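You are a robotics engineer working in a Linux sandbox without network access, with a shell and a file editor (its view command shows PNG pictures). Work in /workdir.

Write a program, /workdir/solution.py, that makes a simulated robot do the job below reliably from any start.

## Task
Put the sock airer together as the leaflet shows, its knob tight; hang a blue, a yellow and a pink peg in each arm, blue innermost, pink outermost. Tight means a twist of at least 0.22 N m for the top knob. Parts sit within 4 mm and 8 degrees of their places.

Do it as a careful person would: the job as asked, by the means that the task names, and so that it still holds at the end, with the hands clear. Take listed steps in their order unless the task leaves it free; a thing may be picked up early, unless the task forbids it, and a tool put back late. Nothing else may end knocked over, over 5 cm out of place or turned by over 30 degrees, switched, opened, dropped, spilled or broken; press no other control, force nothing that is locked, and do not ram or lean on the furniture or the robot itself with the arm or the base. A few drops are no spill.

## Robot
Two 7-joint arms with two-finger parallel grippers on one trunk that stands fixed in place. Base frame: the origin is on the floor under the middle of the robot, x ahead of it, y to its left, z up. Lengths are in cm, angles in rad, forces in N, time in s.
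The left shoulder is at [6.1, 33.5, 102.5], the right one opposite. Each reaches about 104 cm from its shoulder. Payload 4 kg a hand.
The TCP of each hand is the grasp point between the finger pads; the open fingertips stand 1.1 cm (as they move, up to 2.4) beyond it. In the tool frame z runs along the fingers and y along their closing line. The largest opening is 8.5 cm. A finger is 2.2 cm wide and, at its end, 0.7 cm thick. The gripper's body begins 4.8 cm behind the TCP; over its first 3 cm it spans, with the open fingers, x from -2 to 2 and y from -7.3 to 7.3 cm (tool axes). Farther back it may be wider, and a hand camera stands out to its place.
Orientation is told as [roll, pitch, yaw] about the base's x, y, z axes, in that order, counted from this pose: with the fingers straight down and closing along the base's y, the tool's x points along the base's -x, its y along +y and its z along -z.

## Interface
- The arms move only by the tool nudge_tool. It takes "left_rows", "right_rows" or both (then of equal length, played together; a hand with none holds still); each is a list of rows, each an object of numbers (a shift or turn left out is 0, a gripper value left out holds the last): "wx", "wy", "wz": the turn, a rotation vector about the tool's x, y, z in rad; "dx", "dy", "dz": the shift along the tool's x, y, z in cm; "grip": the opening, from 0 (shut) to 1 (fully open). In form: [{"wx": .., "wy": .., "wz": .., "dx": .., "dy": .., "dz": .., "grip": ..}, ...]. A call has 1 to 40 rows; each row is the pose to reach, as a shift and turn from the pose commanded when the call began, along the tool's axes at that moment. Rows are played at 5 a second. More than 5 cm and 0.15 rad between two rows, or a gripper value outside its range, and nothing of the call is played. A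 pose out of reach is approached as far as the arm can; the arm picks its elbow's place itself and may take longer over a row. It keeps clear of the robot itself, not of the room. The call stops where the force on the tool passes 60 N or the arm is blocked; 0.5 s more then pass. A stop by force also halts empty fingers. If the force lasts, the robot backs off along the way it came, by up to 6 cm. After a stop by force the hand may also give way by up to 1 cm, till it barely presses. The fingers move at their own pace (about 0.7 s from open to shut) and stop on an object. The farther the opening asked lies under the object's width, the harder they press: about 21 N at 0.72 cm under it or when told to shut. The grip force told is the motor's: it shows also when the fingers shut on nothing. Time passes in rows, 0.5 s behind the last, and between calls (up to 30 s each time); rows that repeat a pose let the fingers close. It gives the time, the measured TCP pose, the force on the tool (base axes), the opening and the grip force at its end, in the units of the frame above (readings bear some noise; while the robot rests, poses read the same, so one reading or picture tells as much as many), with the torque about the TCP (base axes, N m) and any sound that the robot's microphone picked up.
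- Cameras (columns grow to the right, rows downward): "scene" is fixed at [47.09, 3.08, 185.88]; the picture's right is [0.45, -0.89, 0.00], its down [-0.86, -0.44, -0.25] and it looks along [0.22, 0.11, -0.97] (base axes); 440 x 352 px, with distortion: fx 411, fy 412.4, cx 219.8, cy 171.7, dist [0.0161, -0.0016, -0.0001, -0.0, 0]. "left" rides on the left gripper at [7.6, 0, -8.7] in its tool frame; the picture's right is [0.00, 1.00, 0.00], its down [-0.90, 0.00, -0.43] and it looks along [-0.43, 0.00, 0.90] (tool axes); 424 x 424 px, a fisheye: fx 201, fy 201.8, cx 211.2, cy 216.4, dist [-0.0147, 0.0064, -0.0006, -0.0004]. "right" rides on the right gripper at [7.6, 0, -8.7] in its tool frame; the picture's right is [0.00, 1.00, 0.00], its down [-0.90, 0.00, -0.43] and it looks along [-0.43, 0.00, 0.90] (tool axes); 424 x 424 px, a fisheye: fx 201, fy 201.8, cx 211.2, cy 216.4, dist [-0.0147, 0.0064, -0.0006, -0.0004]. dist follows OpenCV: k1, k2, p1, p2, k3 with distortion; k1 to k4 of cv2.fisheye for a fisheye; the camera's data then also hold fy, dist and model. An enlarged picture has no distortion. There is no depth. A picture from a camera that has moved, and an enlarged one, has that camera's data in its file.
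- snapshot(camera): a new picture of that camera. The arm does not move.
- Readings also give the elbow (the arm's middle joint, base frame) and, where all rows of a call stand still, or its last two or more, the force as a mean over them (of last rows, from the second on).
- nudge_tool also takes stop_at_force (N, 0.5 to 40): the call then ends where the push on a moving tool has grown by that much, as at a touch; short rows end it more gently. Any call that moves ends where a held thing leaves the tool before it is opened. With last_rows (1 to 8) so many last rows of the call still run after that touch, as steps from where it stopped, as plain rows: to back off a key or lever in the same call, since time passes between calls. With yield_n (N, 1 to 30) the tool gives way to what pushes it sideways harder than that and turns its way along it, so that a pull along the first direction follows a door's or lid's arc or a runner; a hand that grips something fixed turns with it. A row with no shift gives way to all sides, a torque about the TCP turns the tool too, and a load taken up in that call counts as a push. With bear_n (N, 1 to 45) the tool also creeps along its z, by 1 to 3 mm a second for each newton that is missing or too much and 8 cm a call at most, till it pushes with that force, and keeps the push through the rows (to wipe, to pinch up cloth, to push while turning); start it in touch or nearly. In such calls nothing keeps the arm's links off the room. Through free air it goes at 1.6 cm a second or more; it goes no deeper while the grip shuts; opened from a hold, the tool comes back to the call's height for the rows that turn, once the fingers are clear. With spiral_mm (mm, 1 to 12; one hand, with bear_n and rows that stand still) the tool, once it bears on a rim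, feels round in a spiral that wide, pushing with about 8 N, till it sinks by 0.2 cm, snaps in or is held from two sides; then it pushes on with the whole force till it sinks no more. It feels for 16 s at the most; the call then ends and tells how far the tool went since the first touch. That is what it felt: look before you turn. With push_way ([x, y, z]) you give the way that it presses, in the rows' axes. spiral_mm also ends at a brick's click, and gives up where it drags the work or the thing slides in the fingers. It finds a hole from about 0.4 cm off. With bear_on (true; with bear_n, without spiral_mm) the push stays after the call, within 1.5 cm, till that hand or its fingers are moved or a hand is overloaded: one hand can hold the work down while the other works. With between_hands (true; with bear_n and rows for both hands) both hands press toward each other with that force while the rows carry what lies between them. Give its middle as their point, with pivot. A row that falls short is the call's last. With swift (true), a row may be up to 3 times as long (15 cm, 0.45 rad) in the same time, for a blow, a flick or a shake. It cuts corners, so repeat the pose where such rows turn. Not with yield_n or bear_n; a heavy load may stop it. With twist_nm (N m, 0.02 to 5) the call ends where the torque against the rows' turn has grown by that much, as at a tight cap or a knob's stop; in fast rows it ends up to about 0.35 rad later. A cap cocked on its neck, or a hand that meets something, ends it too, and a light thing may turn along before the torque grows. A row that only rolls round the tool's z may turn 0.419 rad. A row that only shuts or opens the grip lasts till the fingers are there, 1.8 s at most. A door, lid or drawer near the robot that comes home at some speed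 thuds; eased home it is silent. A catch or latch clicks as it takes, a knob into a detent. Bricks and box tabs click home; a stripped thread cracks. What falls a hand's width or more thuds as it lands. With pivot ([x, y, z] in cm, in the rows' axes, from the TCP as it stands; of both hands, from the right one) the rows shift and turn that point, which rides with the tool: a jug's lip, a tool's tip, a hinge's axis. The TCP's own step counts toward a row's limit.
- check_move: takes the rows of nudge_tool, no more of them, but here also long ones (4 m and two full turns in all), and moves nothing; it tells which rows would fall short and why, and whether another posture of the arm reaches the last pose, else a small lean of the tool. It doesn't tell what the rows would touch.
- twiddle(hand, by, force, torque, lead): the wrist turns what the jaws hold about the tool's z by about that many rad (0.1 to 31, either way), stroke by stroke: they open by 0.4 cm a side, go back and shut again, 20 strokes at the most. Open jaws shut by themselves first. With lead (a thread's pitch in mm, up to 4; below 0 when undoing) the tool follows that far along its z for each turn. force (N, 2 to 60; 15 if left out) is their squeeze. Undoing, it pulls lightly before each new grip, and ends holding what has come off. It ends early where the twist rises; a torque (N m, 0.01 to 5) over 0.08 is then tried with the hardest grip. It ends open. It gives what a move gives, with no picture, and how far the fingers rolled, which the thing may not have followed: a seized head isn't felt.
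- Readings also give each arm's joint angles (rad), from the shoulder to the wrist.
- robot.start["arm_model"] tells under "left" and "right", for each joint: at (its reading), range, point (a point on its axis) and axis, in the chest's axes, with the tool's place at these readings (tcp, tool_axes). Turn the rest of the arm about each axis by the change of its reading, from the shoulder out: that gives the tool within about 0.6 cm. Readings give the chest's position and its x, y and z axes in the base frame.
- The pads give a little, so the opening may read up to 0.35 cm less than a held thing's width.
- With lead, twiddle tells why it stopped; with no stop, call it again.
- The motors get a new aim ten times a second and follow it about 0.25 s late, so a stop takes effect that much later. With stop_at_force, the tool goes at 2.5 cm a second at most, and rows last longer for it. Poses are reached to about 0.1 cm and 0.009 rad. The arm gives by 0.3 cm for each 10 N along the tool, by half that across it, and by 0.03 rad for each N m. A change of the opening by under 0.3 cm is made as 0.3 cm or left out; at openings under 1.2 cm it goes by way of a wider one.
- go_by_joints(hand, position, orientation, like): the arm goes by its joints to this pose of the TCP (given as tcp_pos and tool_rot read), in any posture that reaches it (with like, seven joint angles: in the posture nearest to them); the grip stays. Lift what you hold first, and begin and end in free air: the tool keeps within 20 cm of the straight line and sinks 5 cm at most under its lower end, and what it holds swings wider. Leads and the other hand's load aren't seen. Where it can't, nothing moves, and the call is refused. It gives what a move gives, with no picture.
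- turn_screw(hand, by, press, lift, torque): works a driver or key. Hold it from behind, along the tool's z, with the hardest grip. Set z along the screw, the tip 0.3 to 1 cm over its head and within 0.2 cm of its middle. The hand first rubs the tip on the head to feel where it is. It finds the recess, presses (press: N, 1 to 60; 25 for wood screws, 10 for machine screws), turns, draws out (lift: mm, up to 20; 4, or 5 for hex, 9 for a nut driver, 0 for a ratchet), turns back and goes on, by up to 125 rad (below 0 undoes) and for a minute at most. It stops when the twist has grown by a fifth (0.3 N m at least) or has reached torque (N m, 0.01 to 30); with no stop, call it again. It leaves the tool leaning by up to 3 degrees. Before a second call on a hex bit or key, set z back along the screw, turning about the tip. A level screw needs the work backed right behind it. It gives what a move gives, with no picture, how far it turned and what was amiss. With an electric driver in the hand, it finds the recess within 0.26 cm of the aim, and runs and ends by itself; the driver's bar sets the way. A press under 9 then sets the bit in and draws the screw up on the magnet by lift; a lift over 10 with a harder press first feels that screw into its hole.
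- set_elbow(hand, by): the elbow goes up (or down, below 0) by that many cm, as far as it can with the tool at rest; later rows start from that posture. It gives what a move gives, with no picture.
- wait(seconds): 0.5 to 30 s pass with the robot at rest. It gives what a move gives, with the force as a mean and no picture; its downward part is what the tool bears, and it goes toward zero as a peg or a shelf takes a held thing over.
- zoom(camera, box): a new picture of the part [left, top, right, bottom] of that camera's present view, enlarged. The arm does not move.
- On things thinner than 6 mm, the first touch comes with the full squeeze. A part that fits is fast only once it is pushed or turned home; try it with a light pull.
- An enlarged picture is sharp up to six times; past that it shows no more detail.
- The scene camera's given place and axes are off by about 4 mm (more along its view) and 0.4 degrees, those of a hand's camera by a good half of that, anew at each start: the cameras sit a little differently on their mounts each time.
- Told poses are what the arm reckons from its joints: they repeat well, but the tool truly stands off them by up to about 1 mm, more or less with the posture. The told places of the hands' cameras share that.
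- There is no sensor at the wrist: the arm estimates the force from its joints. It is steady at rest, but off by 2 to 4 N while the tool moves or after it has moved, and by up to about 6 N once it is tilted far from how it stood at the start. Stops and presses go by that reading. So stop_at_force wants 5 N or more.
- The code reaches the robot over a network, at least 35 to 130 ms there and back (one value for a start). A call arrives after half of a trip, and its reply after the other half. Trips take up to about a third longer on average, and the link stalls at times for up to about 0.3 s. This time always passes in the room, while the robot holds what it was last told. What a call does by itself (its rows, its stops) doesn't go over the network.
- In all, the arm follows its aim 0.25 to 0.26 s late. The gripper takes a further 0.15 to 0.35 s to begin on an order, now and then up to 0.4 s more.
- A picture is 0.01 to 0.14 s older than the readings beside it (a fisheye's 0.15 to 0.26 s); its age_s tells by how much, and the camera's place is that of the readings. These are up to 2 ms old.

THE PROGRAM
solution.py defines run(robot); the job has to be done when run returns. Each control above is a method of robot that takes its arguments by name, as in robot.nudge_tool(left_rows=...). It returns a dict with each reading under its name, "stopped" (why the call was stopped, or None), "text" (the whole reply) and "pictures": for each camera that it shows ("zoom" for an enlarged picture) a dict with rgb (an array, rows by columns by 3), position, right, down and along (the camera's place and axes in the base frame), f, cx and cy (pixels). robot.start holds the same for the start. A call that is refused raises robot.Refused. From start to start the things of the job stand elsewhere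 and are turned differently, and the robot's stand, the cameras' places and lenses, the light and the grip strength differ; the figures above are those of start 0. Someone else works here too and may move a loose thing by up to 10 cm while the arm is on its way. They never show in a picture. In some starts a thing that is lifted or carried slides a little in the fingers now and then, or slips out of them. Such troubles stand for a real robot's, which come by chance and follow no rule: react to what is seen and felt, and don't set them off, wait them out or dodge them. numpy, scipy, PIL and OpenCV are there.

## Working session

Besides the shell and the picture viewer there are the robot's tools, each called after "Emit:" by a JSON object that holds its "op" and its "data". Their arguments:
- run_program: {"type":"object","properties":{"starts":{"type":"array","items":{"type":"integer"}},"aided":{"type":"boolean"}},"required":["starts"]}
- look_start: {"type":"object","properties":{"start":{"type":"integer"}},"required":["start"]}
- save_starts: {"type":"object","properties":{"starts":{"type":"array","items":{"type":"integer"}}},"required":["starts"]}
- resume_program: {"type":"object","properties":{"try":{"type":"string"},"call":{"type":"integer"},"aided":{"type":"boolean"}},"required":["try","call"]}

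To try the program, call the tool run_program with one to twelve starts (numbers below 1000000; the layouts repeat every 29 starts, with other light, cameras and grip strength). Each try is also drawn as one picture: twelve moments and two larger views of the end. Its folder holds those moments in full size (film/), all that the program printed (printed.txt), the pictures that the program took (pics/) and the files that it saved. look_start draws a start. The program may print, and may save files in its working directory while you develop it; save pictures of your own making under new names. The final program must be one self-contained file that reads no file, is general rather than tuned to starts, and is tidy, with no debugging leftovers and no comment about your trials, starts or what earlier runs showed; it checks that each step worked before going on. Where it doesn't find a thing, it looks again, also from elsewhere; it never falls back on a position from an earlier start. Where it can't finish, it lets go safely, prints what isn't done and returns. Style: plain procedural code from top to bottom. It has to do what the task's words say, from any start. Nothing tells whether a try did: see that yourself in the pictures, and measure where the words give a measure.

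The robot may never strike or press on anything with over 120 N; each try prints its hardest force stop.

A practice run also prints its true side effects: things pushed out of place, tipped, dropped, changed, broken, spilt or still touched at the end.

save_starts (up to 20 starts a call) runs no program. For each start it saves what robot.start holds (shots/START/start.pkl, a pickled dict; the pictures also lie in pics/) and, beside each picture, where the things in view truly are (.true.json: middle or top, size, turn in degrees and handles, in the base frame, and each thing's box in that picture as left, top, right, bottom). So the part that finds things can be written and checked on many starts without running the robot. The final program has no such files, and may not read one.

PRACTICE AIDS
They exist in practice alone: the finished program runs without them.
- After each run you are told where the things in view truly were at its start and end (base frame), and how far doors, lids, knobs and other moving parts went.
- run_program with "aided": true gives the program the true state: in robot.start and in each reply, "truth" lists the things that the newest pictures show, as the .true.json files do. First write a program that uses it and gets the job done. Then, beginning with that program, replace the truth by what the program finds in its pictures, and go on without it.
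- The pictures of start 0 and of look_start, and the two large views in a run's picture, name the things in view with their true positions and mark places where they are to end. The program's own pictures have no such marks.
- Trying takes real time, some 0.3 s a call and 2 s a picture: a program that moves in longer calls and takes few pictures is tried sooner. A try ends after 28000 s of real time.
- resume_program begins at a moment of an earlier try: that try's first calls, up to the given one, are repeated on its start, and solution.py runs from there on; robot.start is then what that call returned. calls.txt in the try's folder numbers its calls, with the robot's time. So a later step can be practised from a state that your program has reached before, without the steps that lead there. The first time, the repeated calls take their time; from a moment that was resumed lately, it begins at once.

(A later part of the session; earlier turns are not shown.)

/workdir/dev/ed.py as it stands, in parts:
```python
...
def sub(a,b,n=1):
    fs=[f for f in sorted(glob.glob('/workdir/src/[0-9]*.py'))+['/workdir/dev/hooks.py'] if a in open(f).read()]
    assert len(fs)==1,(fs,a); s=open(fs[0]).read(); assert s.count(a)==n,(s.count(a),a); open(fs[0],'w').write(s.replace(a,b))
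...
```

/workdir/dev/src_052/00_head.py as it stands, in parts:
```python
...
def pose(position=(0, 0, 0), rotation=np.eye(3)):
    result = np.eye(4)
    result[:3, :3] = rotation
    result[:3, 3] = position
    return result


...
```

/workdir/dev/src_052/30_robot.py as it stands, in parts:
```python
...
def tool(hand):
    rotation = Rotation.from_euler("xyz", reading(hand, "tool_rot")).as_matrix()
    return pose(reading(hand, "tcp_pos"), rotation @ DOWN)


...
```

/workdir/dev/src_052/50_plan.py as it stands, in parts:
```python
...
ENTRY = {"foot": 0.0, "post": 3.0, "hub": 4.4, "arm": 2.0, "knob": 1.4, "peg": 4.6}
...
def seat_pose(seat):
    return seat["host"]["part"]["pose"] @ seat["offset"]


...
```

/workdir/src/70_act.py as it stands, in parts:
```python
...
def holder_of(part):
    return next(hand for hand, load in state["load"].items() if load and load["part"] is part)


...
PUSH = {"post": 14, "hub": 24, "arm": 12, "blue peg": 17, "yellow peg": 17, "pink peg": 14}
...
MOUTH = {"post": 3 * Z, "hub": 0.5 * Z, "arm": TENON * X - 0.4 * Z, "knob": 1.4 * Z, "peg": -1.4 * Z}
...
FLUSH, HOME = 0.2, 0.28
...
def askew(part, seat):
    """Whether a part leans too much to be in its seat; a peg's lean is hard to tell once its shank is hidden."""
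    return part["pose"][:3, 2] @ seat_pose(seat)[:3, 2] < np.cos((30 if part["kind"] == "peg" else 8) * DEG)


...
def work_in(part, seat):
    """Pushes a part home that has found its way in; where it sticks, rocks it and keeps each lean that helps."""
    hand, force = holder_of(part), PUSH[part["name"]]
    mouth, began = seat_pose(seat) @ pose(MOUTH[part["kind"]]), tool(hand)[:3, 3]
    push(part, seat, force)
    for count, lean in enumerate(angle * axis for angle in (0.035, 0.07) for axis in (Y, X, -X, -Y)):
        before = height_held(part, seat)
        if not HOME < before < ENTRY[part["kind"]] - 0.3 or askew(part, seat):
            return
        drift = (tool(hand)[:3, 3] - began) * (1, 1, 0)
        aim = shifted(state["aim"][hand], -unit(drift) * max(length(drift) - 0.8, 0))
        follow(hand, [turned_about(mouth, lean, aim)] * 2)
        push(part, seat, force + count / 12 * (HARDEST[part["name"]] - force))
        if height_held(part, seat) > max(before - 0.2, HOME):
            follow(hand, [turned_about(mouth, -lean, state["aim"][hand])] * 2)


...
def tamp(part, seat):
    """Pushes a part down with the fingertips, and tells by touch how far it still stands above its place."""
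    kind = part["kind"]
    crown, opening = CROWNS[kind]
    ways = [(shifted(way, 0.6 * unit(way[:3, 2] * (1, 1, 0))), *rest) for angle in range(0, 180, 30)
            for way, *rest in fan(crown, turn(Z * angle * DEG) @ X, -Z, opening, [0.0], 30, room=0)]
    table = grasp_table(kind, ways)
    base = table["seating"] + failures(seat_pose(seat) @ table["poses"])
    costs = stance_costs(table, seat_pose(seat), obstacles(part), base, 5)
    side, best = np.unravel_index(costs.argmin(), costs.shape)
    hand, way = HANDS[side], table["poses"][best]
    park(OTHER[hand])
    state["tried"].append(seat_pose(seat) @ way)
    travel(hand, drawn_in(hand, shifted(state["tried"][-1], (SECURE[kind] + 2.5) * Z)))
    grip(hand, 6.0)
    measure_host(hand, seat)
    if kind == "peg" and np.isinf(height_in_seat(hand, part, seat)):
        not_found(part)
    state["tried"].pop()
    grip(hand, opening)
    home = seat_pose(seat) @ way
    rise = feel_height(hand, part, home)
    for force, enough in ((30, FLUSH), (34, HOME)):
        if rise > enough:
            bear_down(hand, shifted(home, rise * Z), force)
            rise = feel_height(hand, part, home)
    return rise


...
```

```bash
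cd /workdir; cat src/00_head.py src/10_models.py src/12_parts.py
```

```text
"""Builds the sock airer: post, hub, four arms, knob, then the blue, yellow and pink pegs.

Parts are found by colour in the scene camera and measured by fitting their edges in the
hand cameras. Lengths are in cm; a pose is a 4 x 4 matrix in the base frame.
"""
import collections
import itertools

import cv2
import numpy as np
from scipy.spatial.transform import Rotation

HANDS = ("left", "right")
OTHER = {"left": "right", "right": "left"}
X, Y, Z = np.eye(3)
DOWN = np.diag([-1.0, 1.0, -1.0])
DEG = np.pi / 180
NO_BOXES = np.zeros((0, 15))

SIDE = {"left": 1, "right": -1}
SHOULDER = {hand: np.array([6.1, 33.5 * SIDE[hand], 102.5]) for hand in HANDS}
UPPER_ARM, FOREARM, WRIST_TO_TOOL = 42.1, 31.4, 30.95
STRETCH = 71.3
GIVE = 0.08  # how far the arm yields to each newton
FULL_OPENING = 8.5
TABLE = 72.0
BOARD = TABLE + 0.9
ARMS_TOP = TABLE + 18.7

# What is known of the robot and of the things on the table.
state = {}
Match = collections.namedtuple("Match", "evidence share pose")


class Setback(Exception):
    """A step did not work; the caller looks again and tries anew."""


# ---------------------------------------------------------------- geometry

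def unit(v):
    v = np.asarray(v, float)
    return v / (np.linalg.norm(v, axis=-1, keepdims=True) + 1e-12)


def length(v):
    return np.linalg.norm(v, axis=-1)


def turn(vector):
    return cv2.Rodrigues(np.asarray(vector, float))[0]


def turn_vector(rotation):
    return Rotation.from_matrix(rotation).as_rotvec()


def turn_onto(a, b):
    """The shortest turn, as a vector, that takes direction a to direction b."""
    axis = np.cross(a, b)
    return unit(axis) * np.arctan2(length(axis), a @ b)


def pose(position=(0, 0, 0), rotation=np.eye(3)):
    result = np.eye(4)
    result[:3, :3] = rotation
    result[:3, 3] = position
    return result


def spin(angle):
    return pose(rotation=turn(Z * angle))


def inverse(poses):
    return np.linalg.inv(poses)


def shifted(poses, offset):
    result = np.array(poses)
    result[..., :3, 3] += offset
    return result


def apply(frame, points):
    return np.asarray(points, float) @ frame[:3, :3].T + frame[:3, 3]


def turned_about(frame, vector, where):
    """A pose, turned about a frame's origin by a vector in that frame's axes."""
    return frame @ pose(rotation=turn(vector)) @ inverse(frame) @ where


def blend(a, b, share):
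    rotation = a[:3, :3] @ turn(share * turn_vector(a[:3, :3].T @ b[:3, :3]))
    return pose(a[:3, 3] + share * (b[:3, 3] - a[:3, 3]), rotation)


def apart(a, b):
    """Distance and angle between two poses."""
    cosine = (np.trace(a[:3, :3].T @ b[:3, :3]) - 1) / 2
    return length(a[:3, 3] - b[:3, 3]), np.arccos(np.clip(cosine, -1, 1))


def boxes(*spans):
    """Boxes from (x0, x1, y0, y1, z0, z1); each is a row of middle, half sizes and axes."""
    spans = np.array(spans, float).reshape(-1, 3, 2)
    half = np.abs(spans[..., 1] - spans[..., 0]) / 2
    return np.c_[spans.mean(2), half, np.tile(np.eye(3).ravel(), (len(spans), 1))]


def placed(frames, solids):
    """The boxes moved into a frame, or into each of several."""
    frames = np.reshape(frames, (-1, 4, 4))
    turns = frames[:, :3, :3].transpose(0, 2, 1)
    middles = solids[:, :3] @ turns + frames[:, None, :3, 3]
    axes = solids[:, 6:].reshape(-1, 3) @ turns
    return np.c_[middles.reshape(-1, 3), np.tile(solids[:, 3:6], (len(frames), 1)), axes.reshape(-1, 9)]


def grown(solids, margin):
    return np.c_[solids[:, :3], solids[:, 3:6] + margin, solids[:, 6:]]


def corners(solids):
    signs = np.array(list(itertools.product((-1, 1), repeat=3)))
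    return solids[:, None, :3] + (signs * solids[:, None, 3:6]) @ solids[:, 6:].reshape(-1, 3, 3)


def gaps(first, second, enough):
    """For each of the first boxes, its least gap to the second ones; below 0 where they overlap."""
    if len(first) > 2000:
        return np.concatenate([gaps(some, second, enough) for some in np.array_split(first, len(first) // 1000)])
    offsets = first[None, :, :3] - second[:, None, :3]
    local = offsets @ second[:, 6:].reshape(-1, 3, 3).transpose(0, 2, 1)
    rough = length(np.maximum(np.abs(local) - second[:, None, 3:6], 0)) - length(first[:, 3:6])
    j, i = np.nonzero(rough < enough)
    a, b = first[i, 6:].reshape(-1, 3, 3), second[j, 6:].reshape(-1, 3, 3)
    axes = np.concatenate([a, b, unit(np.cross(a[:, :, None], b[:, None]).reshape(-1, 9, 3))], 1)
    spaces = np.abs(axes @ offsets[j, i, :, None])
    spaces -= np.abs(axes @ a.transpose(0, 2, 1)) @ first[i, 3:6, None]
    spaces -= np.abs(axes @ b.transpose(0, 2, 1)) @ second[j, 3:6, None]
    result = np.full(len(first), float(enough))
    np.minimum.at(result, i, np.where(length(axes) > 0.5, spaces[..., 0], -np.inf).max(1))
    return result


def clearance(first, second, enough=4.0):
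    return gaps(first, second, enough).min(initial=enough)


def hidden(points, eye, solids):
    """Which of the points have a box between them and the eye."""
    if not len(solids) or not len(points):
        return np.zeros(len(points), bool)
    axes = solids[:, 6:].reshape(-1, 3, 3).transpose(0, 2, 1)
    start = (points[None] - solids[:, None, :3]) @ axes
    way = (eye - points)[None] @ axes + 1e-9
    reach = solids[:, None, 3:6] / np.abs(way)
    enter = (-start / way - reach).max(2)
    leave = (-start / way + reach).min(2)
    return ((enter < leave) & (leave > 0) & (enter < 1)).any(0)


# ---------------------------------------------------------------- shapes of the parts

def rectangle(half_x, half_y, z, x=0.0, y=0.0):
    return np.array([(1, -1, 0), (1, 1, 0), (-1, 1, 0), (-1, -1, 0)]) * (half_x, half_y, 0) + (x, y, z)


def circle(radius, z, count=24, lobes=0.0):
    angles = (np.arange(count) + 0.5) * 2 * np.pi / count
    radii = radius + lobes * np.cos(6 * angles)
    return np.c_[radii * np.cos(angles), radii * np.sin(angles), np.full(count, z)]


def edge(start, end, face_a, face_b, rounding):
    """Samples of one edge; each is a row of point, stretch of edge, both faces' normals and rounding."""
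    size = length(end - start)
    count = max(int(round(4.5 * size ** 0.65)), 1) if size > 0.6 else 1
    points = start + (end - start) * ((np.arange(count) + 0.8) / (count + 0.6))[:, None]
    return np.c_[points, np.tile(np.r_[(end - start) / count, face_a, face_b, rounding], (count, 1))]


def loft(rings, rounding=0.0, ribs=True, skip=()):
    """The edges of a body that joins the rings, lowest first, less the rings in skip."""
    rings = np.array(rings)
    nexts = np.roll(rings, -1, 1)
    walls = unit(np.cross(nexts[:-1] - rings[:-1], rings[1:] - rings[:-1]))
    faces = np.concatenate([[walls[0] * 0 - Z], walls, [walls[0] * 0 + Z]])
    edges = []
    for level, corner in np.ndindex(rings.shape[:2]):
        here = rings[level, corner]
        if level not in skip:
            edges.append(edge(here, nexts[level, corner], *faces[level:level + 2, corner], rounding))
        if ribs and level < len(walls):
            sides = walls[level, corner - 1], walls[level, corner]
            edges.append(edge(here, rings[level + 1, corner], *sides, rounding))
    return np.concatenate(edges)


def rim(ring, face):
    """The edges of a hole's mouth."""
    return np.concatenate([edge(a, b, face, face, 0.0) for a, b in zip(ring, np.roll(ring, -1, 0))])


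def block(half_x, half_y, low, high, rounding=0.0, x=0.0, y=0.0, skip=()):
    rings = [rectangle(half_x - rounding, half_y - rounding, z, x, y) for z in (low + rounding, high - rounding)]
    return loft(rings, rounding, skip=skip)


def shape(edges, solids, inset=0.05):
    """A part's edges, the boxes that it fills, and slightly smaller ones that block the view."""
    edges = np.concatenate(edges)
    middle = (edges[:, :3].min(0) + edges[:, :3].max(0)) / 2
    return {"edges": edges, "solids": solids, "core": grown(solids, -inset), "middle": middle,
            "radius": length(edges[:, :3] - middle).max()}


def foot_shape():
    disc = loft([circle(7.0, 0.5, 60), circle(7.0, 1.3, 60)], 0.5, ribs=False)
    edges = [disc, block(1.59, 1.59, 2.2, 5.2, skip=(0,)), rim(rectangle(0.83, 0.83, 5.2), Z)]
    plates = [placed(spin(angle), boxes((-7, 7, -2.9, 2.9, 0, 1.8))) for angle in np.arange(4) * np.pi / 4]
    result = shape(edges, np.concatenate([boxes((-1.6, 1.6, -1.6, 1.6, 0, 5.2))] + plates))
    result["core"][1:, 3:5] *= 0.8
    return result


def post_shape():
    body = loft([rectangle(0.62, 0.62, 0), rectangle(0.8, 0.8, 0.3), rectangle(0.8, 0.8, 13.5)])
    spigot = loft([rectangle(0.5, 0.5, 13.5), rectangle(0.5, 0.5, 15.3), rectangle(0.39, 0.39, 15.7)], skip=(0,))
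    stud = loft([rectangle(0.001, 0.001, 15.8), rectangle(0.001, 0.001, 17.7)], 0.38, skip=(0, 1))
    crown = loft([circle(0.38, 17, 12), circle(0.38, 17.8, 12), circle(0.3, 17.9, 12)], ribs=False, skip=(0,))
    solids = boxes((-0.8, 0.8, -0.8, 0.8, 0.2, 13.5), (-0.5, 0.5, -0.5, 0.5, 13, 15.3),
                   (-0.32, 0.32, -0.32, 0.32, 15, 17.9))
    return shape([body, rim(rectangle(0.5, 0.5, 13.5), Z), spigot, stud, crown], solids)


def hub_shape():
    holes = [(0.51, 0, 0), (0.53, 1.9, 0), (0.53, -1.9, 0), (0.53, 0, 1.9), (0.53, 0, -1.9)]
    rims = [rim(rectangle(half, half, 1.1 * side, x, y), side * Z) for half, x, y in holes for side in (1, -1)]
    return shape([block(2.8, 2.8, -1.1, 1.1)] + rims, boxes((-2.8, 2.8, -2.8, 2.8, -1.1, 1.1)))


def arm_shape():
    rims = [rim(rectangle(0.75, 0.5, 0.4 * side, x), side * Z) for x in SLOTS.values() for side in (1, -1)]
    rings = [rectangle(half, half, z, TENON) for half, z in ((0.4, -2.4), (0.51, -2.15), (0.51, -0.4))]
    solids = boxes((-6.8, 6.8, -1.1, 1.1, -0.4, 0.4), (TENON - 0.5, TENON + 0.5, -0.5, 0.5, -2.3, 0))
    return shape([block(6.8, 1.1, -0.4, 0.4, 0.08), loft(rings, skip=(2,))] + rims, solids)


def knob_shape():
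    base = loft([circle(2.0, z, 48, 0.09) for z in (0, 1)], ribs=False, skip=(1,))
    top = loft([circle(1.9, z, 48, 0.09) for z in (0, 1.5)], 0.1, ribs=False, skip=(0,))
    flanks = loft([circle(1.85, z, 48, 0.09) for z in (0, 1.45)], 0.15, skip=(0, 1))
    plates = [placed(spin(angle), boxes((-1.05, 1.05, -1.9, 1.9, 0, 1.6))) for angle in np.arange(3) * np.pi / 3]
    return shape([base, top, flanks, rim(circle(0.5, 0, 12), -Z)], np.concatenate(plates + [boxes((-1, 1, -1, 1, 0, 2.2))]), 0.2)


def peg_shape():
    shank = loft([rectangle(0.54, 0.45, -6), rectangle(0.7, 0.45, -5.05), rectangle(0.7, 0.45, -1.4)], skip=(1, 2))
    solids = boxes((-1, 1, -0.7, 0.7, -1.4, 0), (-0.65, 0.65, -0.45, 0.45, -6, 0))
    return shape([block(1, 0.7, -1.4, 0, 0.22), shank], solids, 0.12)


def blocks_shape(*spans):
    edges = [block((x1 - x0) / 2, (y1 - y0) / 2, z0, z1, 0, (x0 + x1) / 2, (y0 + y1) / 2)
             for x0, x1, y0, y1, z0, z1 in spans]
    return shape(edges, boxes(*spans))


def fingers_shape():
    """The outline of the open gripper as its camera sees it."""
    lines = np.array([[(-1.1, 4.285, -2.6), (-1.1, 4.285, 0.5)], [(1.1, 4.95, -2.6), (1.1, 4.95, 0.5)],
                      [(1.03, 4.4, 0.85), (1.03, 5.01, 0.85)], [(-0.6, 4.285, 1.1), (0.6, 4.285, 1.1)],
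                      [(0.886, 0.8, -4.8), (0.886, 1.5, -4.8)], [(-1.7, 4.73, -2.55), (-1.7, 3.33, -4.1)]])
    return shape([edge(a, b, X, -X, 0) for a, b in np.r_[lines, lines * (1, -1, 1)]], NO_BOXES)


def joined(pieces):
    """One shape from pairs of a shape and its pose."""
    edges = [np.c_[apply(where, model["edges"][:, :3]),
                   (model["edges"][:, 3:12].reshape(-1, 3, 3) @ where[:3, :3].T).reshape(-1, 9),
                   model["edges"][:, 12]] for model, where in pieces]
    return shape(edges, np.concatenate([placed(where, model["core"]) for model, where in pieces]), 0)


SLOTS = {"blue": -1.8, "yellow": 1.7, "pink": 5.2}
TENON = -6.1
SHAPES = {"foot": foot_shape(), "post": post_shape(), "hub": hub_shape(), "arm": arm_shape(),
          "knob": knob_shape(), "peg": peg_shape(), "fingers": fingers_shape(),
          "stand": blocks_shape((-1.8, 1.8, -1.8, 1.8, 0, 1.7)),
          "board": blocks_shape((-13, 13, -3.7, 29.2, -0.9, 0), (-12.25, 12.25, -1.5, 1.5, 0, 1.95),
                                (-6.85, -5.95, 5.25, 15.15, 0, 2.4), (0.25, 1.15, 5.25, 15.15, 0, 2.4))}
HOLDERS = {"peg": [pose((4.2 * k - 10.5, 0, 6)) for k in range(6)], "post": [pose((5, 22.7, 0))]}


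def fingertip(opening):
    """How far the fingertips stand beyond the tool's point."""
    return 1.1 + 0.93 * (np.sqrt(5.71 ** 2 - (opening / 2 - 0.49) ** 2) - 4.30)


def hand_solids(opening, closed=None):
    """The gripper as boxes in the tool's frame; with closed, all that it sweeps as it comes and shuts that far."""
    closed, back = (opening, 0) if closed is None else (closed, 6)
    inner, outer, tip = closed / 2, opening / 2, fingertip(closed)
    finger = boxes((-0.8, 0.8, inner, outer + 0.7, tip - 1, tip),
                   (-1.1, 1.1, inner, outer + 0.7, tip - 3.8, tip - 0.3),
                   (-0.75, 0.75, inner, outer + 1.35, tip - 4.8, tip - 0.75),
                   (-1.9, 1.9, inner, outer + 3.05, tip - 7.5, tip - 4.3))
    body = boxes((-2, 2, -6.6, 6.6, -9.5 - back, -4.8), (-3.8, 3.8, -4.3, 4.3, -15, -6.5),
                 (-4.7, 4.7, -4.7, 4.7, -35, -15), (-5.7, -3, -2, 2, -11 - back, -6.3),
                 (6.7, 10.1, -1.4, 1.4, -12 - back, -8.3), (3, 8.5, -4.6, 4.6, -19 - back, -12))
    return np.concatenate([finger, placed(spin(np.pi), finger), body])


def finger_screens(opening):
    """What the gripper hides from its own camera."""
    inner, tip = opening / 2, fingertip(opening)
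    finger = boxes((-1.15, 1.15, inner + 0.1, inner + 0.8, tip - 4, tip + 0.05),
                   (-0.8, 0.8, inner + 0.1, inner + 1.4, tip - 4.8, tip - 0.6),
                   (-1.9, 1.9, inner + 0.1, inner + 3.05, tip - 7.5, tip - 4.6))
    return np.concatenate([finger, placed(spin(np.pi), finger), boxes((-2, 2, -6.6, 6.6, -9.5, -5.35))])
```

```bash
cd /workdir; cp -r src dev/src_054; python - <<'E'
import sys; sys.path.insert(0,'dev')
from ed import *
sub('''    hand, force = holder_of(part), PUSH[part["name"]]
    mouth, began = seat_pose(seat) @ pose(MOUTH[part["kind"]]), tool(hand)[:3, 3]
''','''    hand, kind, force = holder_of(part), part["kind"], PUSH[part["name"]]
    mouth, began = seat_pose(seat) @ pose(MOUTH[kind]), tool(hand)[:3, 3]
''')
sub('''        if not HOME < before < ENTRY[part["kind"]] - 0.3 or askew(part, seat):''','''        if not HOME < before < ENTRY[kind] - (0.5 if kind == "peg" else 0.3) or askew(part, seat):''')
sub('''    for force, enough in ((30, FLUSH), (34, HOME)):''','''    for force, enough in [(30, FLUSH)] + [(34, HOME)] * 3:''')
E
diff -r src dev/src_054; cat src/20_fit.py src/30_robot.py
```

```text
diff -r src/70_act.py dev/src_054/70_act.py
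207,208c207,208
<     hand, kind, force = holder_of(part), part["kind"], PUSH[part["name"]]
<     mouth, began = seat_pose(seat) @ pose(MOUTH[kind]), tool(hand)[:3, 3]
---
>     hand, force = holder_of(part), PUSH[part["name"]]
>     mouth, began = seat_pose(seat) @ pose(MOUTH[part["kind"]]), tool(hand)[:3, 3]
212c212
<         if not HOME < before < ENTRY[kind] - (0.5 if kind == "peg" else 0.3) or askew(part, seat):
---
>         if not HOME < before < ENTRY[part["kind"]] - 0.3 or askew(part, seat):
341c341
<     for force, enough in [(30, FLUSH)] + [(34, HOME)] * 3:
---
>     for force, enough in ((30, FLUSH), (34, HOME)):
# ---------------------------------------------------------------- measuring in pictures

def project(view, points):
    local = (points - view["pose"][:3, 3]) @ view["pose"][:3, :3]
    return local[..., :2] / np.maximum(local[..., 2:], 0.1) * view["f"] + view["centre"]


def sample(image, pixels):
    pixels = pixels.astype(np.float32)
    return cv2.remap(image, pixels[..., 0], pixels[..., 1], cv2.INTER_LINEAR, borderMode=cv2.BORDER_REPLICATE)


def in_picture(view, pixels, margin=2):
    return ((pixels > margin) & (pixels < np.array(view["rgb"].shape[1::-1]) - 1 - margin)).all(-1)


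def visible_edges(model, where, view):
    """Edge samples that the view shows: points, pixels, outward normals, outline flags, lengths in pixels."""
    eye = apply(inverse(where), view["pose"][:3, 3])
    points, along, face_a, face_b, rounding = np.split(model["edges"], [3, 6, 9, 12], 1)
    sight = unit(eye - points)
    facing = np.sort(np.c_[(face_a * sight).sum(1), (face_b * sight).sum(1)], 1)
    outline = facing[:, 0] < 0
    outward = unit(np.cross(along, sight))
    outward *= np.where((outward * (face_a + face_b)).sum(1, keepdims=True) < 0, -1, 1)
    points = points + rounding * np.where(outline[:, None], outward, unit(face_a + face_b))
    keep = (facing[:, 1] > 0) & (outline | (rounding[:, 0] < 0.11) & (facing[:, 0] > 0.12))
    keep &= length(np.cross(unit(along), sight)) > 0.1
    pixels = project(view, apply(where, points))
    keep &= in_picture(view, pixels)
    keep[keep] = ~hidden(points[keep], eye, model["core"])
    keep[keep] = ~hidden(apply(where, points[keep]), view["pose"][:3, 3], view["blockers"])
    points, pixels = points[keep], pixels[keep]
    tangent = project(view, apply(where, points + along[keep])) - pixels
    normals = unit(np.c_[-tangent[:, 1], tangent[:, 0]])
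    beyond = project(view, apply(where, points + 0.01 * outward[keep])) - pixels
    normals *= np.sign((normals * beyond).sum(1, keepdims=True))
    return points, pixels, normals, outline[keep], length(tangent)


def nearest_edges(image, pixels, normals, reach):
    """For each pixel, how far along its normal the likeliest image edge lies, and its strength."""
    step = 0.5 if reach < 5 else 1.0
    offsets = np.arange(-reach - 2, reach + 2.1, step)
    line = pixels[:, None] + offsets[:, None] * normals[:, None]
    aside = np.c_[-normals[:, 1], normals[:, 0]][:, None]
    profile = sum(sample(image, line + k * aside) for k in (-2, 0, 2)) / 3
    slope = length(profile[:, 2:] - profile[:, :-2]) / (2 * step)
    left, peak, right = slope[:, :-2], slope[:, 1:-1], slope[:, 2:]
    strength = peak ** 2 / (peak ** 2 + 12) * ((peak >= left) & (peak > right))
    liking = strength * np.sqrt(peak) * np.exp(-(1.5 * offsets[2:-2] / reach) ** 2)
    best = np.arange(len(pixels)), liking.argmax(1)
    between = (right - left)[best] / (2 * np.maximum((2 * peak - left - right)[best], 1e-3))
    return offsets[2:-2][best[1]] + step * np.clip(between, -1, 1), strength[best]


def nudged(where, change):
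    return where @ pose(change[:3], turn(change[3:]))


def pixel_scale(view, point):
    return view["f"] / max((point - view["pose"][:3, 3]) @ view["pose"][:3, 2], 1)


def fit(model, where, view, expected, slack, about, reaches):
    """Moves the model onto the edges in the view.

    slack tells how far it may be from the expected pose: three shifts and three turns in the frame about.
    """
    firmness = np.diag(1 / np.square(slack))
    for reach in reaches:
        points, pixels, normals = visible_edges(model, where, view)[:3]
        if len(points) < 8:
            break
        points = apply(where, points)
        slopes = [project(view, points + 0.001 * axis) - pixels for axis in about[:3, :3].T]
        by_shift = np.stack([(slope * normals).sum(1) for slope in slopes], 1) * 1000
        rows = np.c_[by_shift, np.cross(apply(inverse(about), points), by_shift)]
        offsets, strengths = nearest_edges(view["rgb"], pixels, normals, reach)
        back = inverse(about) @ expected @ inverse(where) @ about
        pull = firmness @ np.r_[back[:3, 3], turn_vector(back[:3, :3])]
        change = np.zeros(6)
        for scale in (0.8, 0.4, 0.25, 0.25):
            weights = strengths / (1 + ((offsets - rows @ change) / (scale * reach)) ** 2) ** 2 * 0.5 / reach
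            change = np.linalg.solve((rows.T * weights) @ rows + firmness, (rows.T * weights) @ offsets + pull)
        where = nudged(about, change) @ inverse(about) @ where
    return where


CLIPPED, BLEACHED = 251, 230
GREY = [(0, 0.7, 0, 0.18), (0, -0.5, 0, 0.15), (1, -0.35, 0, 0.1), (-1, 0.35, 0, 0.1)]
# Each colour is a set of bounds on log(green / red), log(blue / red) and log(green).
COLOURS = {"mint": [(1, 0, 0, -0.06), (1, -0.6, 0, -0.09)], "blue": [(0, 0.5, 0, -0.14)],
           "pink": [(-1, 0, 0, -0.14), (-1.35, 1, 0, -0.06)], "brown": [(0, -0.7, 0, -0.36)],
           "yellow": [(1.15, -0.5, 0, -0.19), (0, -0.5, 0, -0.25)], "any": [(0, 0, 0, 1)],
           "white": GREY + [(0, 0, 0.3, -1.27)], "dark": GREY + [(0, 0, -0.3, 1.48)]}


def chroma(rgb):
    red, green, blue = np.moveaxis(np.log(rgb + 4), -1, 0)
    return np.stack([green - red, blue - red, green], -1)


def tinted(view, colour, leeway=0.0):
    """The view's picture with a fourth layer that tells, from 0 to 1, where it has that colour."""
    bounds = np.array(COLOURS[colour], np.float32)
    if "chroma" not in view:
        view["chroma"] = chroma(view["rgb"])
    margin = np.min([view["chroma"] @ bound[:3] + bound[3] for bound in bounds], 0)
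    if colour == "mint":
        margin = np.maximum(margin, (view["rgb"].min(-1) - BLEACHED) / 100)
    return np.dstack([view["rgb"], np.clip((margin + leeway) / 0.08 + 0.5, 0, 1)])


def rated(model, where, view, layers):
    """A pose with the share of the model's edges that the view confirms, and their net length."""
    _, pixels, normals, outline, lengths = visible_edges(model, where, view)
    if len(pixels) < 8:
        return Match(-np.inf, 0.0, where)
    offsets, strengths = nearest_edges(view["rgb"], pixels, normals, 2.5)
    inside, outside = sample(layers, np.array([pixels - 3 * normals, pixels + 3 * normals]))[..., 3]
    found = strengths * np.exp(-(offsets / 1.5) ** 2)
    found *= 0.2 + 0.8 * np.where(outline, inside, np.maximum(inside, outside))
    # Edges that fall on one another in the picture count once.
    pixels = pixels + offsets[:, None] * normals
    between = pixels[:, None] - pixels
    across = (between * normals).sum(2)
    along = np.abs((between * normals[:, ::-1] * (-1, 1)).sum(2))
    overlap = np.exp(-(across / 3) ** 2) * np.maximum(1 - along / lengths, 0) * (normals @ normals.T) ** 4
    weights = lengths / overlap.sum(1) / pixel_scale(view, apply(where, model["middle"]))
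    evidence = weights @ (found - np.where(outline, 0.4, 0.25))
    weights *= np.where(outline, 1, 0.5)
    return Match(evidence, weights @ found / (weights.sum() + 1.5), where)


def slid(model, guess, view, layers, span):
    """The guess, shifted across the view to where colour and contrast suit it best, and a score."""
    _, pixels, normals, outline, _ = visible_edges(model, guess, view)
    if outline.sum() < 8:
        return guess, 0.0
    scale = pixel_scale(view, apply(guess, model["middle"]))
    grain = np.clip(span / 7, 0.1, 0.35)
    steps = np.arange(-round(span / grain), round(span / grain) + 1) * grain
    shifts = np.stack(np.meshgrid(steps, steps), -1).reshape(-1, 1, 2)
    pixels, normals = (values[outline][::outline.sum() // 70 + 1] for values in (pixels, normals))
    inside, outside = (sample(layers, pixels + scale * (shifts + side * grain * normals)) for side in (-1, 1))
    contrast = np.square(inside - outside)[..., :3].sum(-1)
    scores = (inside[..., 3] * (1 - 0.5 * outside[..., 3]) * contrast / (contrast + 400)).mean(1)
    return shifted(guess, view["pose"][:3, :2] @ shifts[scores.argmax(), 0]), scores.max()


def locate(model, guesses, view, layers, span, slack, about=None):
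    """The match near one of the guesses that the view bears out best."""
    def frame(where):
        return pose(apply(where, model["middle"])) if about is None else about

    def settled(start, guess):
        reach = np.clip(0.45 * pixel_scale(view, apply(start, model["middle"])), 6, 12)
        where = fit(model, start, view, guess, slack, frame(start), (reach, 0.7 * reach, 4, 2.5, 2))
        return rated(model, where, view, layers), guess

    rough = sorted(((*slid(model, guess, view, layers, span), guess) for guess in guesses), key=lambda r: -r[1])
    results = [settled(start, guess) for start, _, guess in rough[:16]] + [settled(guesses[0], guesses[0])]
    chance = np.random.default_rng(0)
    scatter = np.minimum(slack, (0.15, 0.15, 0.3, 0.15, 0.15, 0.05))
    for kept, rounds in ((4, 3), (1, 6)):
        results = sorted(results, key=lambda result: -result[0].evidence)[:kept]
        for k in list(range(len(results))) * rounds:
            match, guess = results[k]
            jolt = nudged(frame(match.pose), chance.normal(size=6) * scatter) @ inverse(frame(match.pose))
            results[k] = max(results[k], settled(jolt @ match.pose, guess), key=lambda result: result[0].evidence)
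    return results[0][0]


# ---------------------------------------------------------------- the robot

def call(name, **arguments):
    try:
        reply = getattr(state["robot"], name)(**arguments)
    except state["robot"].Refused as refusal:
        raise Setback(f"the robot refused: {refusal}") from refusal
    if "left_tcp_pos" in reply:
        state["reading"] = reply
    return reply


def reading(hand, name):
    return np.array(state["reading"][f"{hand}_{name}"], float)


def tool(hand):
    rotation = Rotation.from_euler("xyz", reading(hand, "tool_rot")).as_matrix()
    return pose(reading(hand, "tcp_pos"), rotation @ DOWN)


def posture(hand, poses):
    """With the elbow up: the span from shoulder to wrist, the wrist's bend, its downward part, and its roll."""
    wrist = wrist_of(hand, poses)
    span = length(wrist)
    across = unit(np.cross(wrist, Z))
    cosine = np.clip((span ** 2 + FOREARM ** 2 - UPPER_ARM ** 2) / (2 * span * FOREARM), -1, 1)[..., None]
    forearm = cosine * unit(wrist) - np.sqrt(1 - cosine ** 2) * np.cross(across, unit(wrist))
    local = np.stack([np.cross(across, forearm), across, forearm], -2) @ poses[..., :3, :3]
    twist = np.arctan2(local[..., 1, 0] - local[..., 0, 1], local[..., 0, 0] + local[..., 1, 1])
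    swivel = np.arctan2(-local[..., 1, 2], np.abs(local[..., 0, 2]) + 0.2)
    roll = (twist - swivel + np.pi) % (2 * np.pi) - np.pi
    return span, np.arccos(np.clip(local[..., 2, 2], -1, 1)), -local[..., 0, 2], roll


def strain(hand, poses):
    """How awkward tool poses are for the arm; infinite where they are out of its reach."""
    span, bend, downward, roll = posture(hand, poses)
    cost = (np.maximum(span - 64, 0) / 7) ** 2 + (roll / 2.5) ** 4 + (np.maximum(bend - 1.6, 0) / 0.35) ** 2
    cost = cost + 1.5 * np.clip((0.4 - downward) / 0.4, 0, 1) * np.clip((1.2 - bend) / 0.8, 0, 1)
    # An upper arm that stands upright may flip over backward.
    cost = cost + (np.maximum(FOREARM + 7 - length(wrist_of(hand, poses) - UPPER_ARM * Z), 0) / 4) ** 2
    return np.where((span < STRETCH) & (span > 31) & (bend < 1.95) & (np.abs(roll) < 2.85), cost, np.inf)


def wrist_of(hand, poses):
    return poses[..., :3, 3] - WRIST_TO_TOOL * poses[..., :3, 2] - SHOULDER[hand]


def drawn_in(hand, goal):
    """The pose, shifted toward the shoulder as far as the arm's length asks."""
    wrist = wrist_of(hand, goal)
    excess = length(wrist[:2]) - np.sqrt(STRETCH ** 2 - 1 - wrist[2] ** 2)
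    return shifted(goal, -max(excess, 0) * unit(wrist * (1, 1, 0)))


def sweep(hand, start, goal, long_way=False):
    """Closely spaced poses that take the wrist round the shoulder; the tool may roll the long way."""
    wrists = [wrist_of(hand, end) for end in (start, goal)]
    headings = [np.arctan2(wrist[1], wrist[0]) for wrist in wrists]
    first, last = (turn(-Z * heading) @ end[:3, :3] for heading, end in zip(headings, (start, goal)))
    swing = turn_onto(first[:, 2], last[:, 2])
    roll = turn_vector((turn(swing) @ first).T @ last)[2]
    if long_way:
        roll -= np.copysign(2 * np.pi, roll)
    turning = np.hypot(length(swing), roll) + abs(headings[1] - headings[0])
    path = []
    for share in np.linspace(0, 1, int(max(apart(start, goal)[0], turning / 0.033)) + 2):
        heading, radius, height = np.array([headings, [length(wrist[:2]) for wrist in wrists],
                                            [start[2, 3], goal[2, 3]]]) @ (1 - share, share)
        rotation = turn(Z * heading) @ turn(share * swing) @ first @ turn(share * roll * Z)
        position = SHOULDER[hand] + turn(Z * heading) @ X * radius + WRIST_TO_TOOL * rotation[:, 2]
        path.append(drawn_in(hand, pose([*position[:2], height], rotation)))
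    return [start] + path[1:-1] + [goal]


def thinned(path):
    """As few of the poses as the limits on a row allow."""
    kept = [path[0]]
    for here, following in zip(path[1:], path[2:]):
        distance, angle = apart(kept[-1], following)
        if distance > 4.1 or angle > 0.135:
            kept.append(here)
    return kept[1:] + [path[-1]]


def steps(start, goal, step):
    distance, angle = apart(start, goal)
    count = int(max(distance / step, angle / 0.1)) + 1
    return [blend(start, goal, (k + 1) / count) for k in range(count)]


def rows_for(hand, path):
    moves = [inverse(state["aim"][hand]) @ goal for goal in path]
    values = [np.r_[turn_vector(move[:3, :3]), move[:3, 3]].tolist() for move in moves]
    return {f"{hand}_rows": [dict(zip(("wx", "wy", "wz", "dx", "dy", "dz"), row)) for row in values]}


def follow(hand, path, **options):
    """Plays the poses; tells whether the tool got to the last one. A lost load is a setback."""
    while path:
        part = list(itertools.takewhile(lambda goal: apart(state["aim"][hand], goal)[1] < 2.8, path[:40]))
        path = path[len(part):]
        stopped = call("nudge_tool", **rows_for(hand, part), **options)["stopped"]
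        distance, angle = apart(part[-1], tool(hand))
        leeway = 1 + GIVE * options.get("stop_at_force", 0)
        arrived = not stopped and distance < leeway and angle < 0.08 * leeway
        state["aim"][hand] = part[-1] if arrived else tool(hand)
        check_load(hand)
        if not arrived:
            return False
    return True


def check_load(hand):
    """Keeps track of a held part; a post that slides through the fingers may be caught by its spigot."""
    load, opening = state["load"][hand], reading(hand, "opening")
    if not load:
        return
    if load["part"]["kind"] == "post" and 0.5 < opening < 1.25 < load["width"]:
        tips = apply(inverse(load["hold"]), fingertip(1.0) * Z)
        load.update(width=1.0, hold=load["hold"] @ pose((tips[2] - 14) * Z))
    load["part"]["pose"] = tool(hand) @ load["hold"]
    if opening < load["width"] - 0.6:
        state["load"][hand] = None
        lose(load["part"])
        raise Setback(f"the {load['part']['name']} left the {hand} hand")


def glide(hand, path):
    """Follows poses through free air and comes to rest."""
    if not follow(hand, path + path[-1:] * 3):
        raise Setback(f"the {hand} hand did not get where it was sent")
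    distance, angle = apart(state["aim"][hand], tool(hand))
    share = 1.0 if distance > 0.13 or angle > 0.01 else 0.3
    state["aim"][hand] = blend(state["aim"][hand], tool(hand), share)


def slide(hand, goal, step=2.5):
    glide(hand, steps(state["aim"][hand], goal, step))


def press(hand, goal, force, step=0.4):
    """Moves straight toward a pose until the push has grown by force, and then eases off."""
    if follow(hand, steps(state["aim"][hand], goal, step) + [goal], stop_at_force=force):
        if apart(goal, tool(hand))[0] > 0.25:
            follow(hand, [tool(hand)] * 2)


def grip(hand, opening):
    if abs(reading(hand, "opening") - opening) > 0.25:
        call("nudge_tool", **{f"{hand}_rows": [{"grip": float(np.clip(opening / FULL_OPENING, 0, 1))}]})


def told_pose(picture):
    axes = np.array([picture["right"], picture["down"], picture["along"]]).T
    return pose(picture["position"], Rotation.from_matrix(axes).as_matrix())


def camera_pose(camera):
    told = state["mount"][camera] if camera == "scene" else tool(camera) @ state["mount"][camera]
    return told @ state["correction"][camera]


def zoom_box(camera, rays):
    """The part of the camera's own picture that holds the rays, or None."""
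    lens = state["lens"][camera]
    angles = np.arctan2(length(rays[:, :2]), rays[:, 2])
    radii = angles if lens.get("model") == "fisheye" else np.tan(np.minimum(angles, 1.3))
    pixels = lens["f"] * radii[:, None] * unit(rays[:, :2]) + (lens["cx"], lens["cy"])
    low = np.maximum(np.floor(pixels.min(0)) - 1, 0)
    high = np.minimum(np.ceil(pixels.max(0)) + 2, lens["rgb"].shape[1::-1])
    return [int(v) for v in (*low, *high)] if (high - low).min() >= 12 else None


def enlargement(camera, to_rays, columns, rows):
    """Those columns and rows of a view, from one enlarged picture; not a number where it shows nothing."""
    size = columns[1] - columns[0], rows[1] - rows[0]
    box = zoom_box(camera, np.array([(u, v, 1) for u in np.linspace(*columns, 3)
                                     for v in np.linspace(*rows, 3)]) @ to_rays.T)
    if not box:
        return np.full((size[1], size[0], 3), np.nan)
    picture = call("zoom", camera=camera, box=box)["pictures"]["zoom"]
    lens = np.c_[picture["f"] * X, picture["f"] * Y, [picture["cx"], picture["cy"], 1]]
    warp = lens @ to_rays @ np.c_[X, Y, [columns[0], rows[0], 1]]
    return cv2.warpPerspective(picture["rgb"].astype(np.float32), warp, size, borderValue=(np.nan,) * 3,
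                               flags=cv2.INTER_LINEAR | cv2.WARP_INVERSE_MAP)


def sharpened(coarse, fine):
    """The fine picture's pixels at the coarse one's exposure; where they are clipped, the coarse ones fill in."""
    sound = (np.maximum(coarse, fine) < CLIPPED).all(1)
    if not sound.any():
        return fine
    matched = fine * np.median((coarse[sound] + 1) / (fine[sound] + 1), 0)
    return np.where(fine < CLIPPED, matched, np.maximum(matched, coarse))


def look(camera, centre, radius, scale=None):
    """A view round a point, from one enlargement.

    With a scale, in pixels to the cm, it is put together from several, and faces straight down where it can.
    """
    size = 400 if scale is None else int(2 * radius * scale)
    eye = camera_pose(camera)
    sight = centre - eye[:3, 3]
    along = -Z if scale and unit(sight)[2] < -0.75 else unit(sight)
    tilt = pose(rotation=turn(turn_onto(Z, along @ eye[:3, :3])))
    f = size / (2 * radius) * (sight @ along)
    view = {"pose": eye @ tilt, "f": f, "centre": np.zeros(2), "camera": camera, "point": centre,
            "blockers": NO_BOXES}
    view["centre"] = size / 2 - project(view, centre)
    to_rays = tilt[:3, :3] @ inverse(np.c_[f * X, f * Y, [*view["centre"], 1]])
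    canvas = np.full((size, size, 3), (150, 125, 95), np.float32)
    cuts = np.linspace(0, size, int(np.ceil(size / 400)) + 1).astype(int)
    tiles = list(itertools.product(zip(cuts, cuts[1:]), repeat=2)) if size > 400 else []
    for count, (columns, rows) in enumerate([((0, size), (0, size))] + tiles):
        fresh = enlargement(camera, to_rays, columns, rows)
        seen, patch = np.isfinite(fresh[..., 0]), canvas[slice(*rows), slice(*columns)]
        patch[seen] = sharpened(patch[seen], fresh[seen]) if count else fresh[seen]
    view["rgb"] = cv2.GaussianBlur(canvas, (0, 0), 0.7) * state["gains"][camera]
    return view


def wake(robot):
    state.clear()
    state.update(robot=robot, reading=robot.start, lens={}, mount={}, correction={}, gains={})
    state.update(aim={hand: tool(hand) for hand in HANDS}, load=dict.fromkeys(HANDS), tried=[])
    for camera in ("scene",) + HANDS:
        picture = robot.start["pictures"].get(camera) or call("snapshot", camera=camera)["pictures"][camera]
        base = np.eye(4) if camera == "scene" else tool(camera)
        state["lens"][camera] = picture
        state["mount"][camera] = inverse(base) @ told_pose(picture)
        state["correction"][camera] = np.eye(4)
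        state["gains"][camera] = np.ones(3, np.float32)


def facing(position, heading, lean=0.0):
    """A tool pose with the camera on the side of heading, and the fingers leaning that way."""
    return pose(position, turn(Z * (heading + np.pi)) @ turn(Y * lean) @ DOWN)


def heading_of(hand, point):
    return np.arctan2(point[1] - SHOULDER[hand][1], point[0] - SHOULDER[hand][0])


def plain_joints(hand, goal):
    """Roughly the joint angles that reach a pose with the elbow up and the wrist unwound."""
    wrist, (span, bend, downward, roll) = wrist_of(hand, goal), posture(hand, goal)
    elbow = np.arccos(np.clip((span ** 2 - UPPER_ARM ** 2 - FOREARM ** 2) / (2 * UPPER_ARM * FOREARM), -1, 1))
    lift = np.arccos(wrist[2] / span) - np.arcsin(FOREARM * np.sin(elbow) / span)
    return np.array([-SIDE[hand] * np.arctan2(wrist[1], wrist[0]), lift, 0, elbow,
                     0, np.copysign(bend, downward + 0.1), SIDE[hand] * roll])


def is_contorted(hand):
    off = np.abs(reading(hand, "joint angles") - plain_joints(hand, tool(hand)))
    return (off[::2] > (1.5, 1.5, 2.3, 2.3)).any()


def swing_over(hand, goal):
    """Goes to a pose by the joints, into the plain posture; tells whether the tool got there."""
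    angles = Rotation.from_matrix(goal[:3, :3] @ DOWN).as_euler("xyz")
    try:
        call("go_by_joints", hand=hand, position=goal[:3, 3].tolist(), orientation=angles.tolist(),
             like=plain_joints(hand, goal).tolist())
    except Setback:
        return False
    call("wait", seconds=0.5)
    state["aim"][hand] = tool(hand)
    check_load(hand)
    distance, angle = apart(goal, tool(hand))
    return distance < 0.8 and angle < 0.05


def table_middle():
    eye = camera_pose("scene")
    return eye[:3, 3] + eye[:3, 2] * (TABLE - eye[2, 3]) / eye[2, 2]


def rest_pose(hand, outward=85 * DEG):
    heading = heading_of(hand, table_middle()) + SIDE[hand] * outward
    return facing(SHOULDER[hand] + turn(Z * heading) @ (38, 0, 4), heading)


def viewpoint(hand, point):
    """A pose from which the hand's camera overlooks the table round a point."""
    return drawn_in(hand, facing([*point[:2], 98], heading_of(hand, point), 28 * DEG))
```

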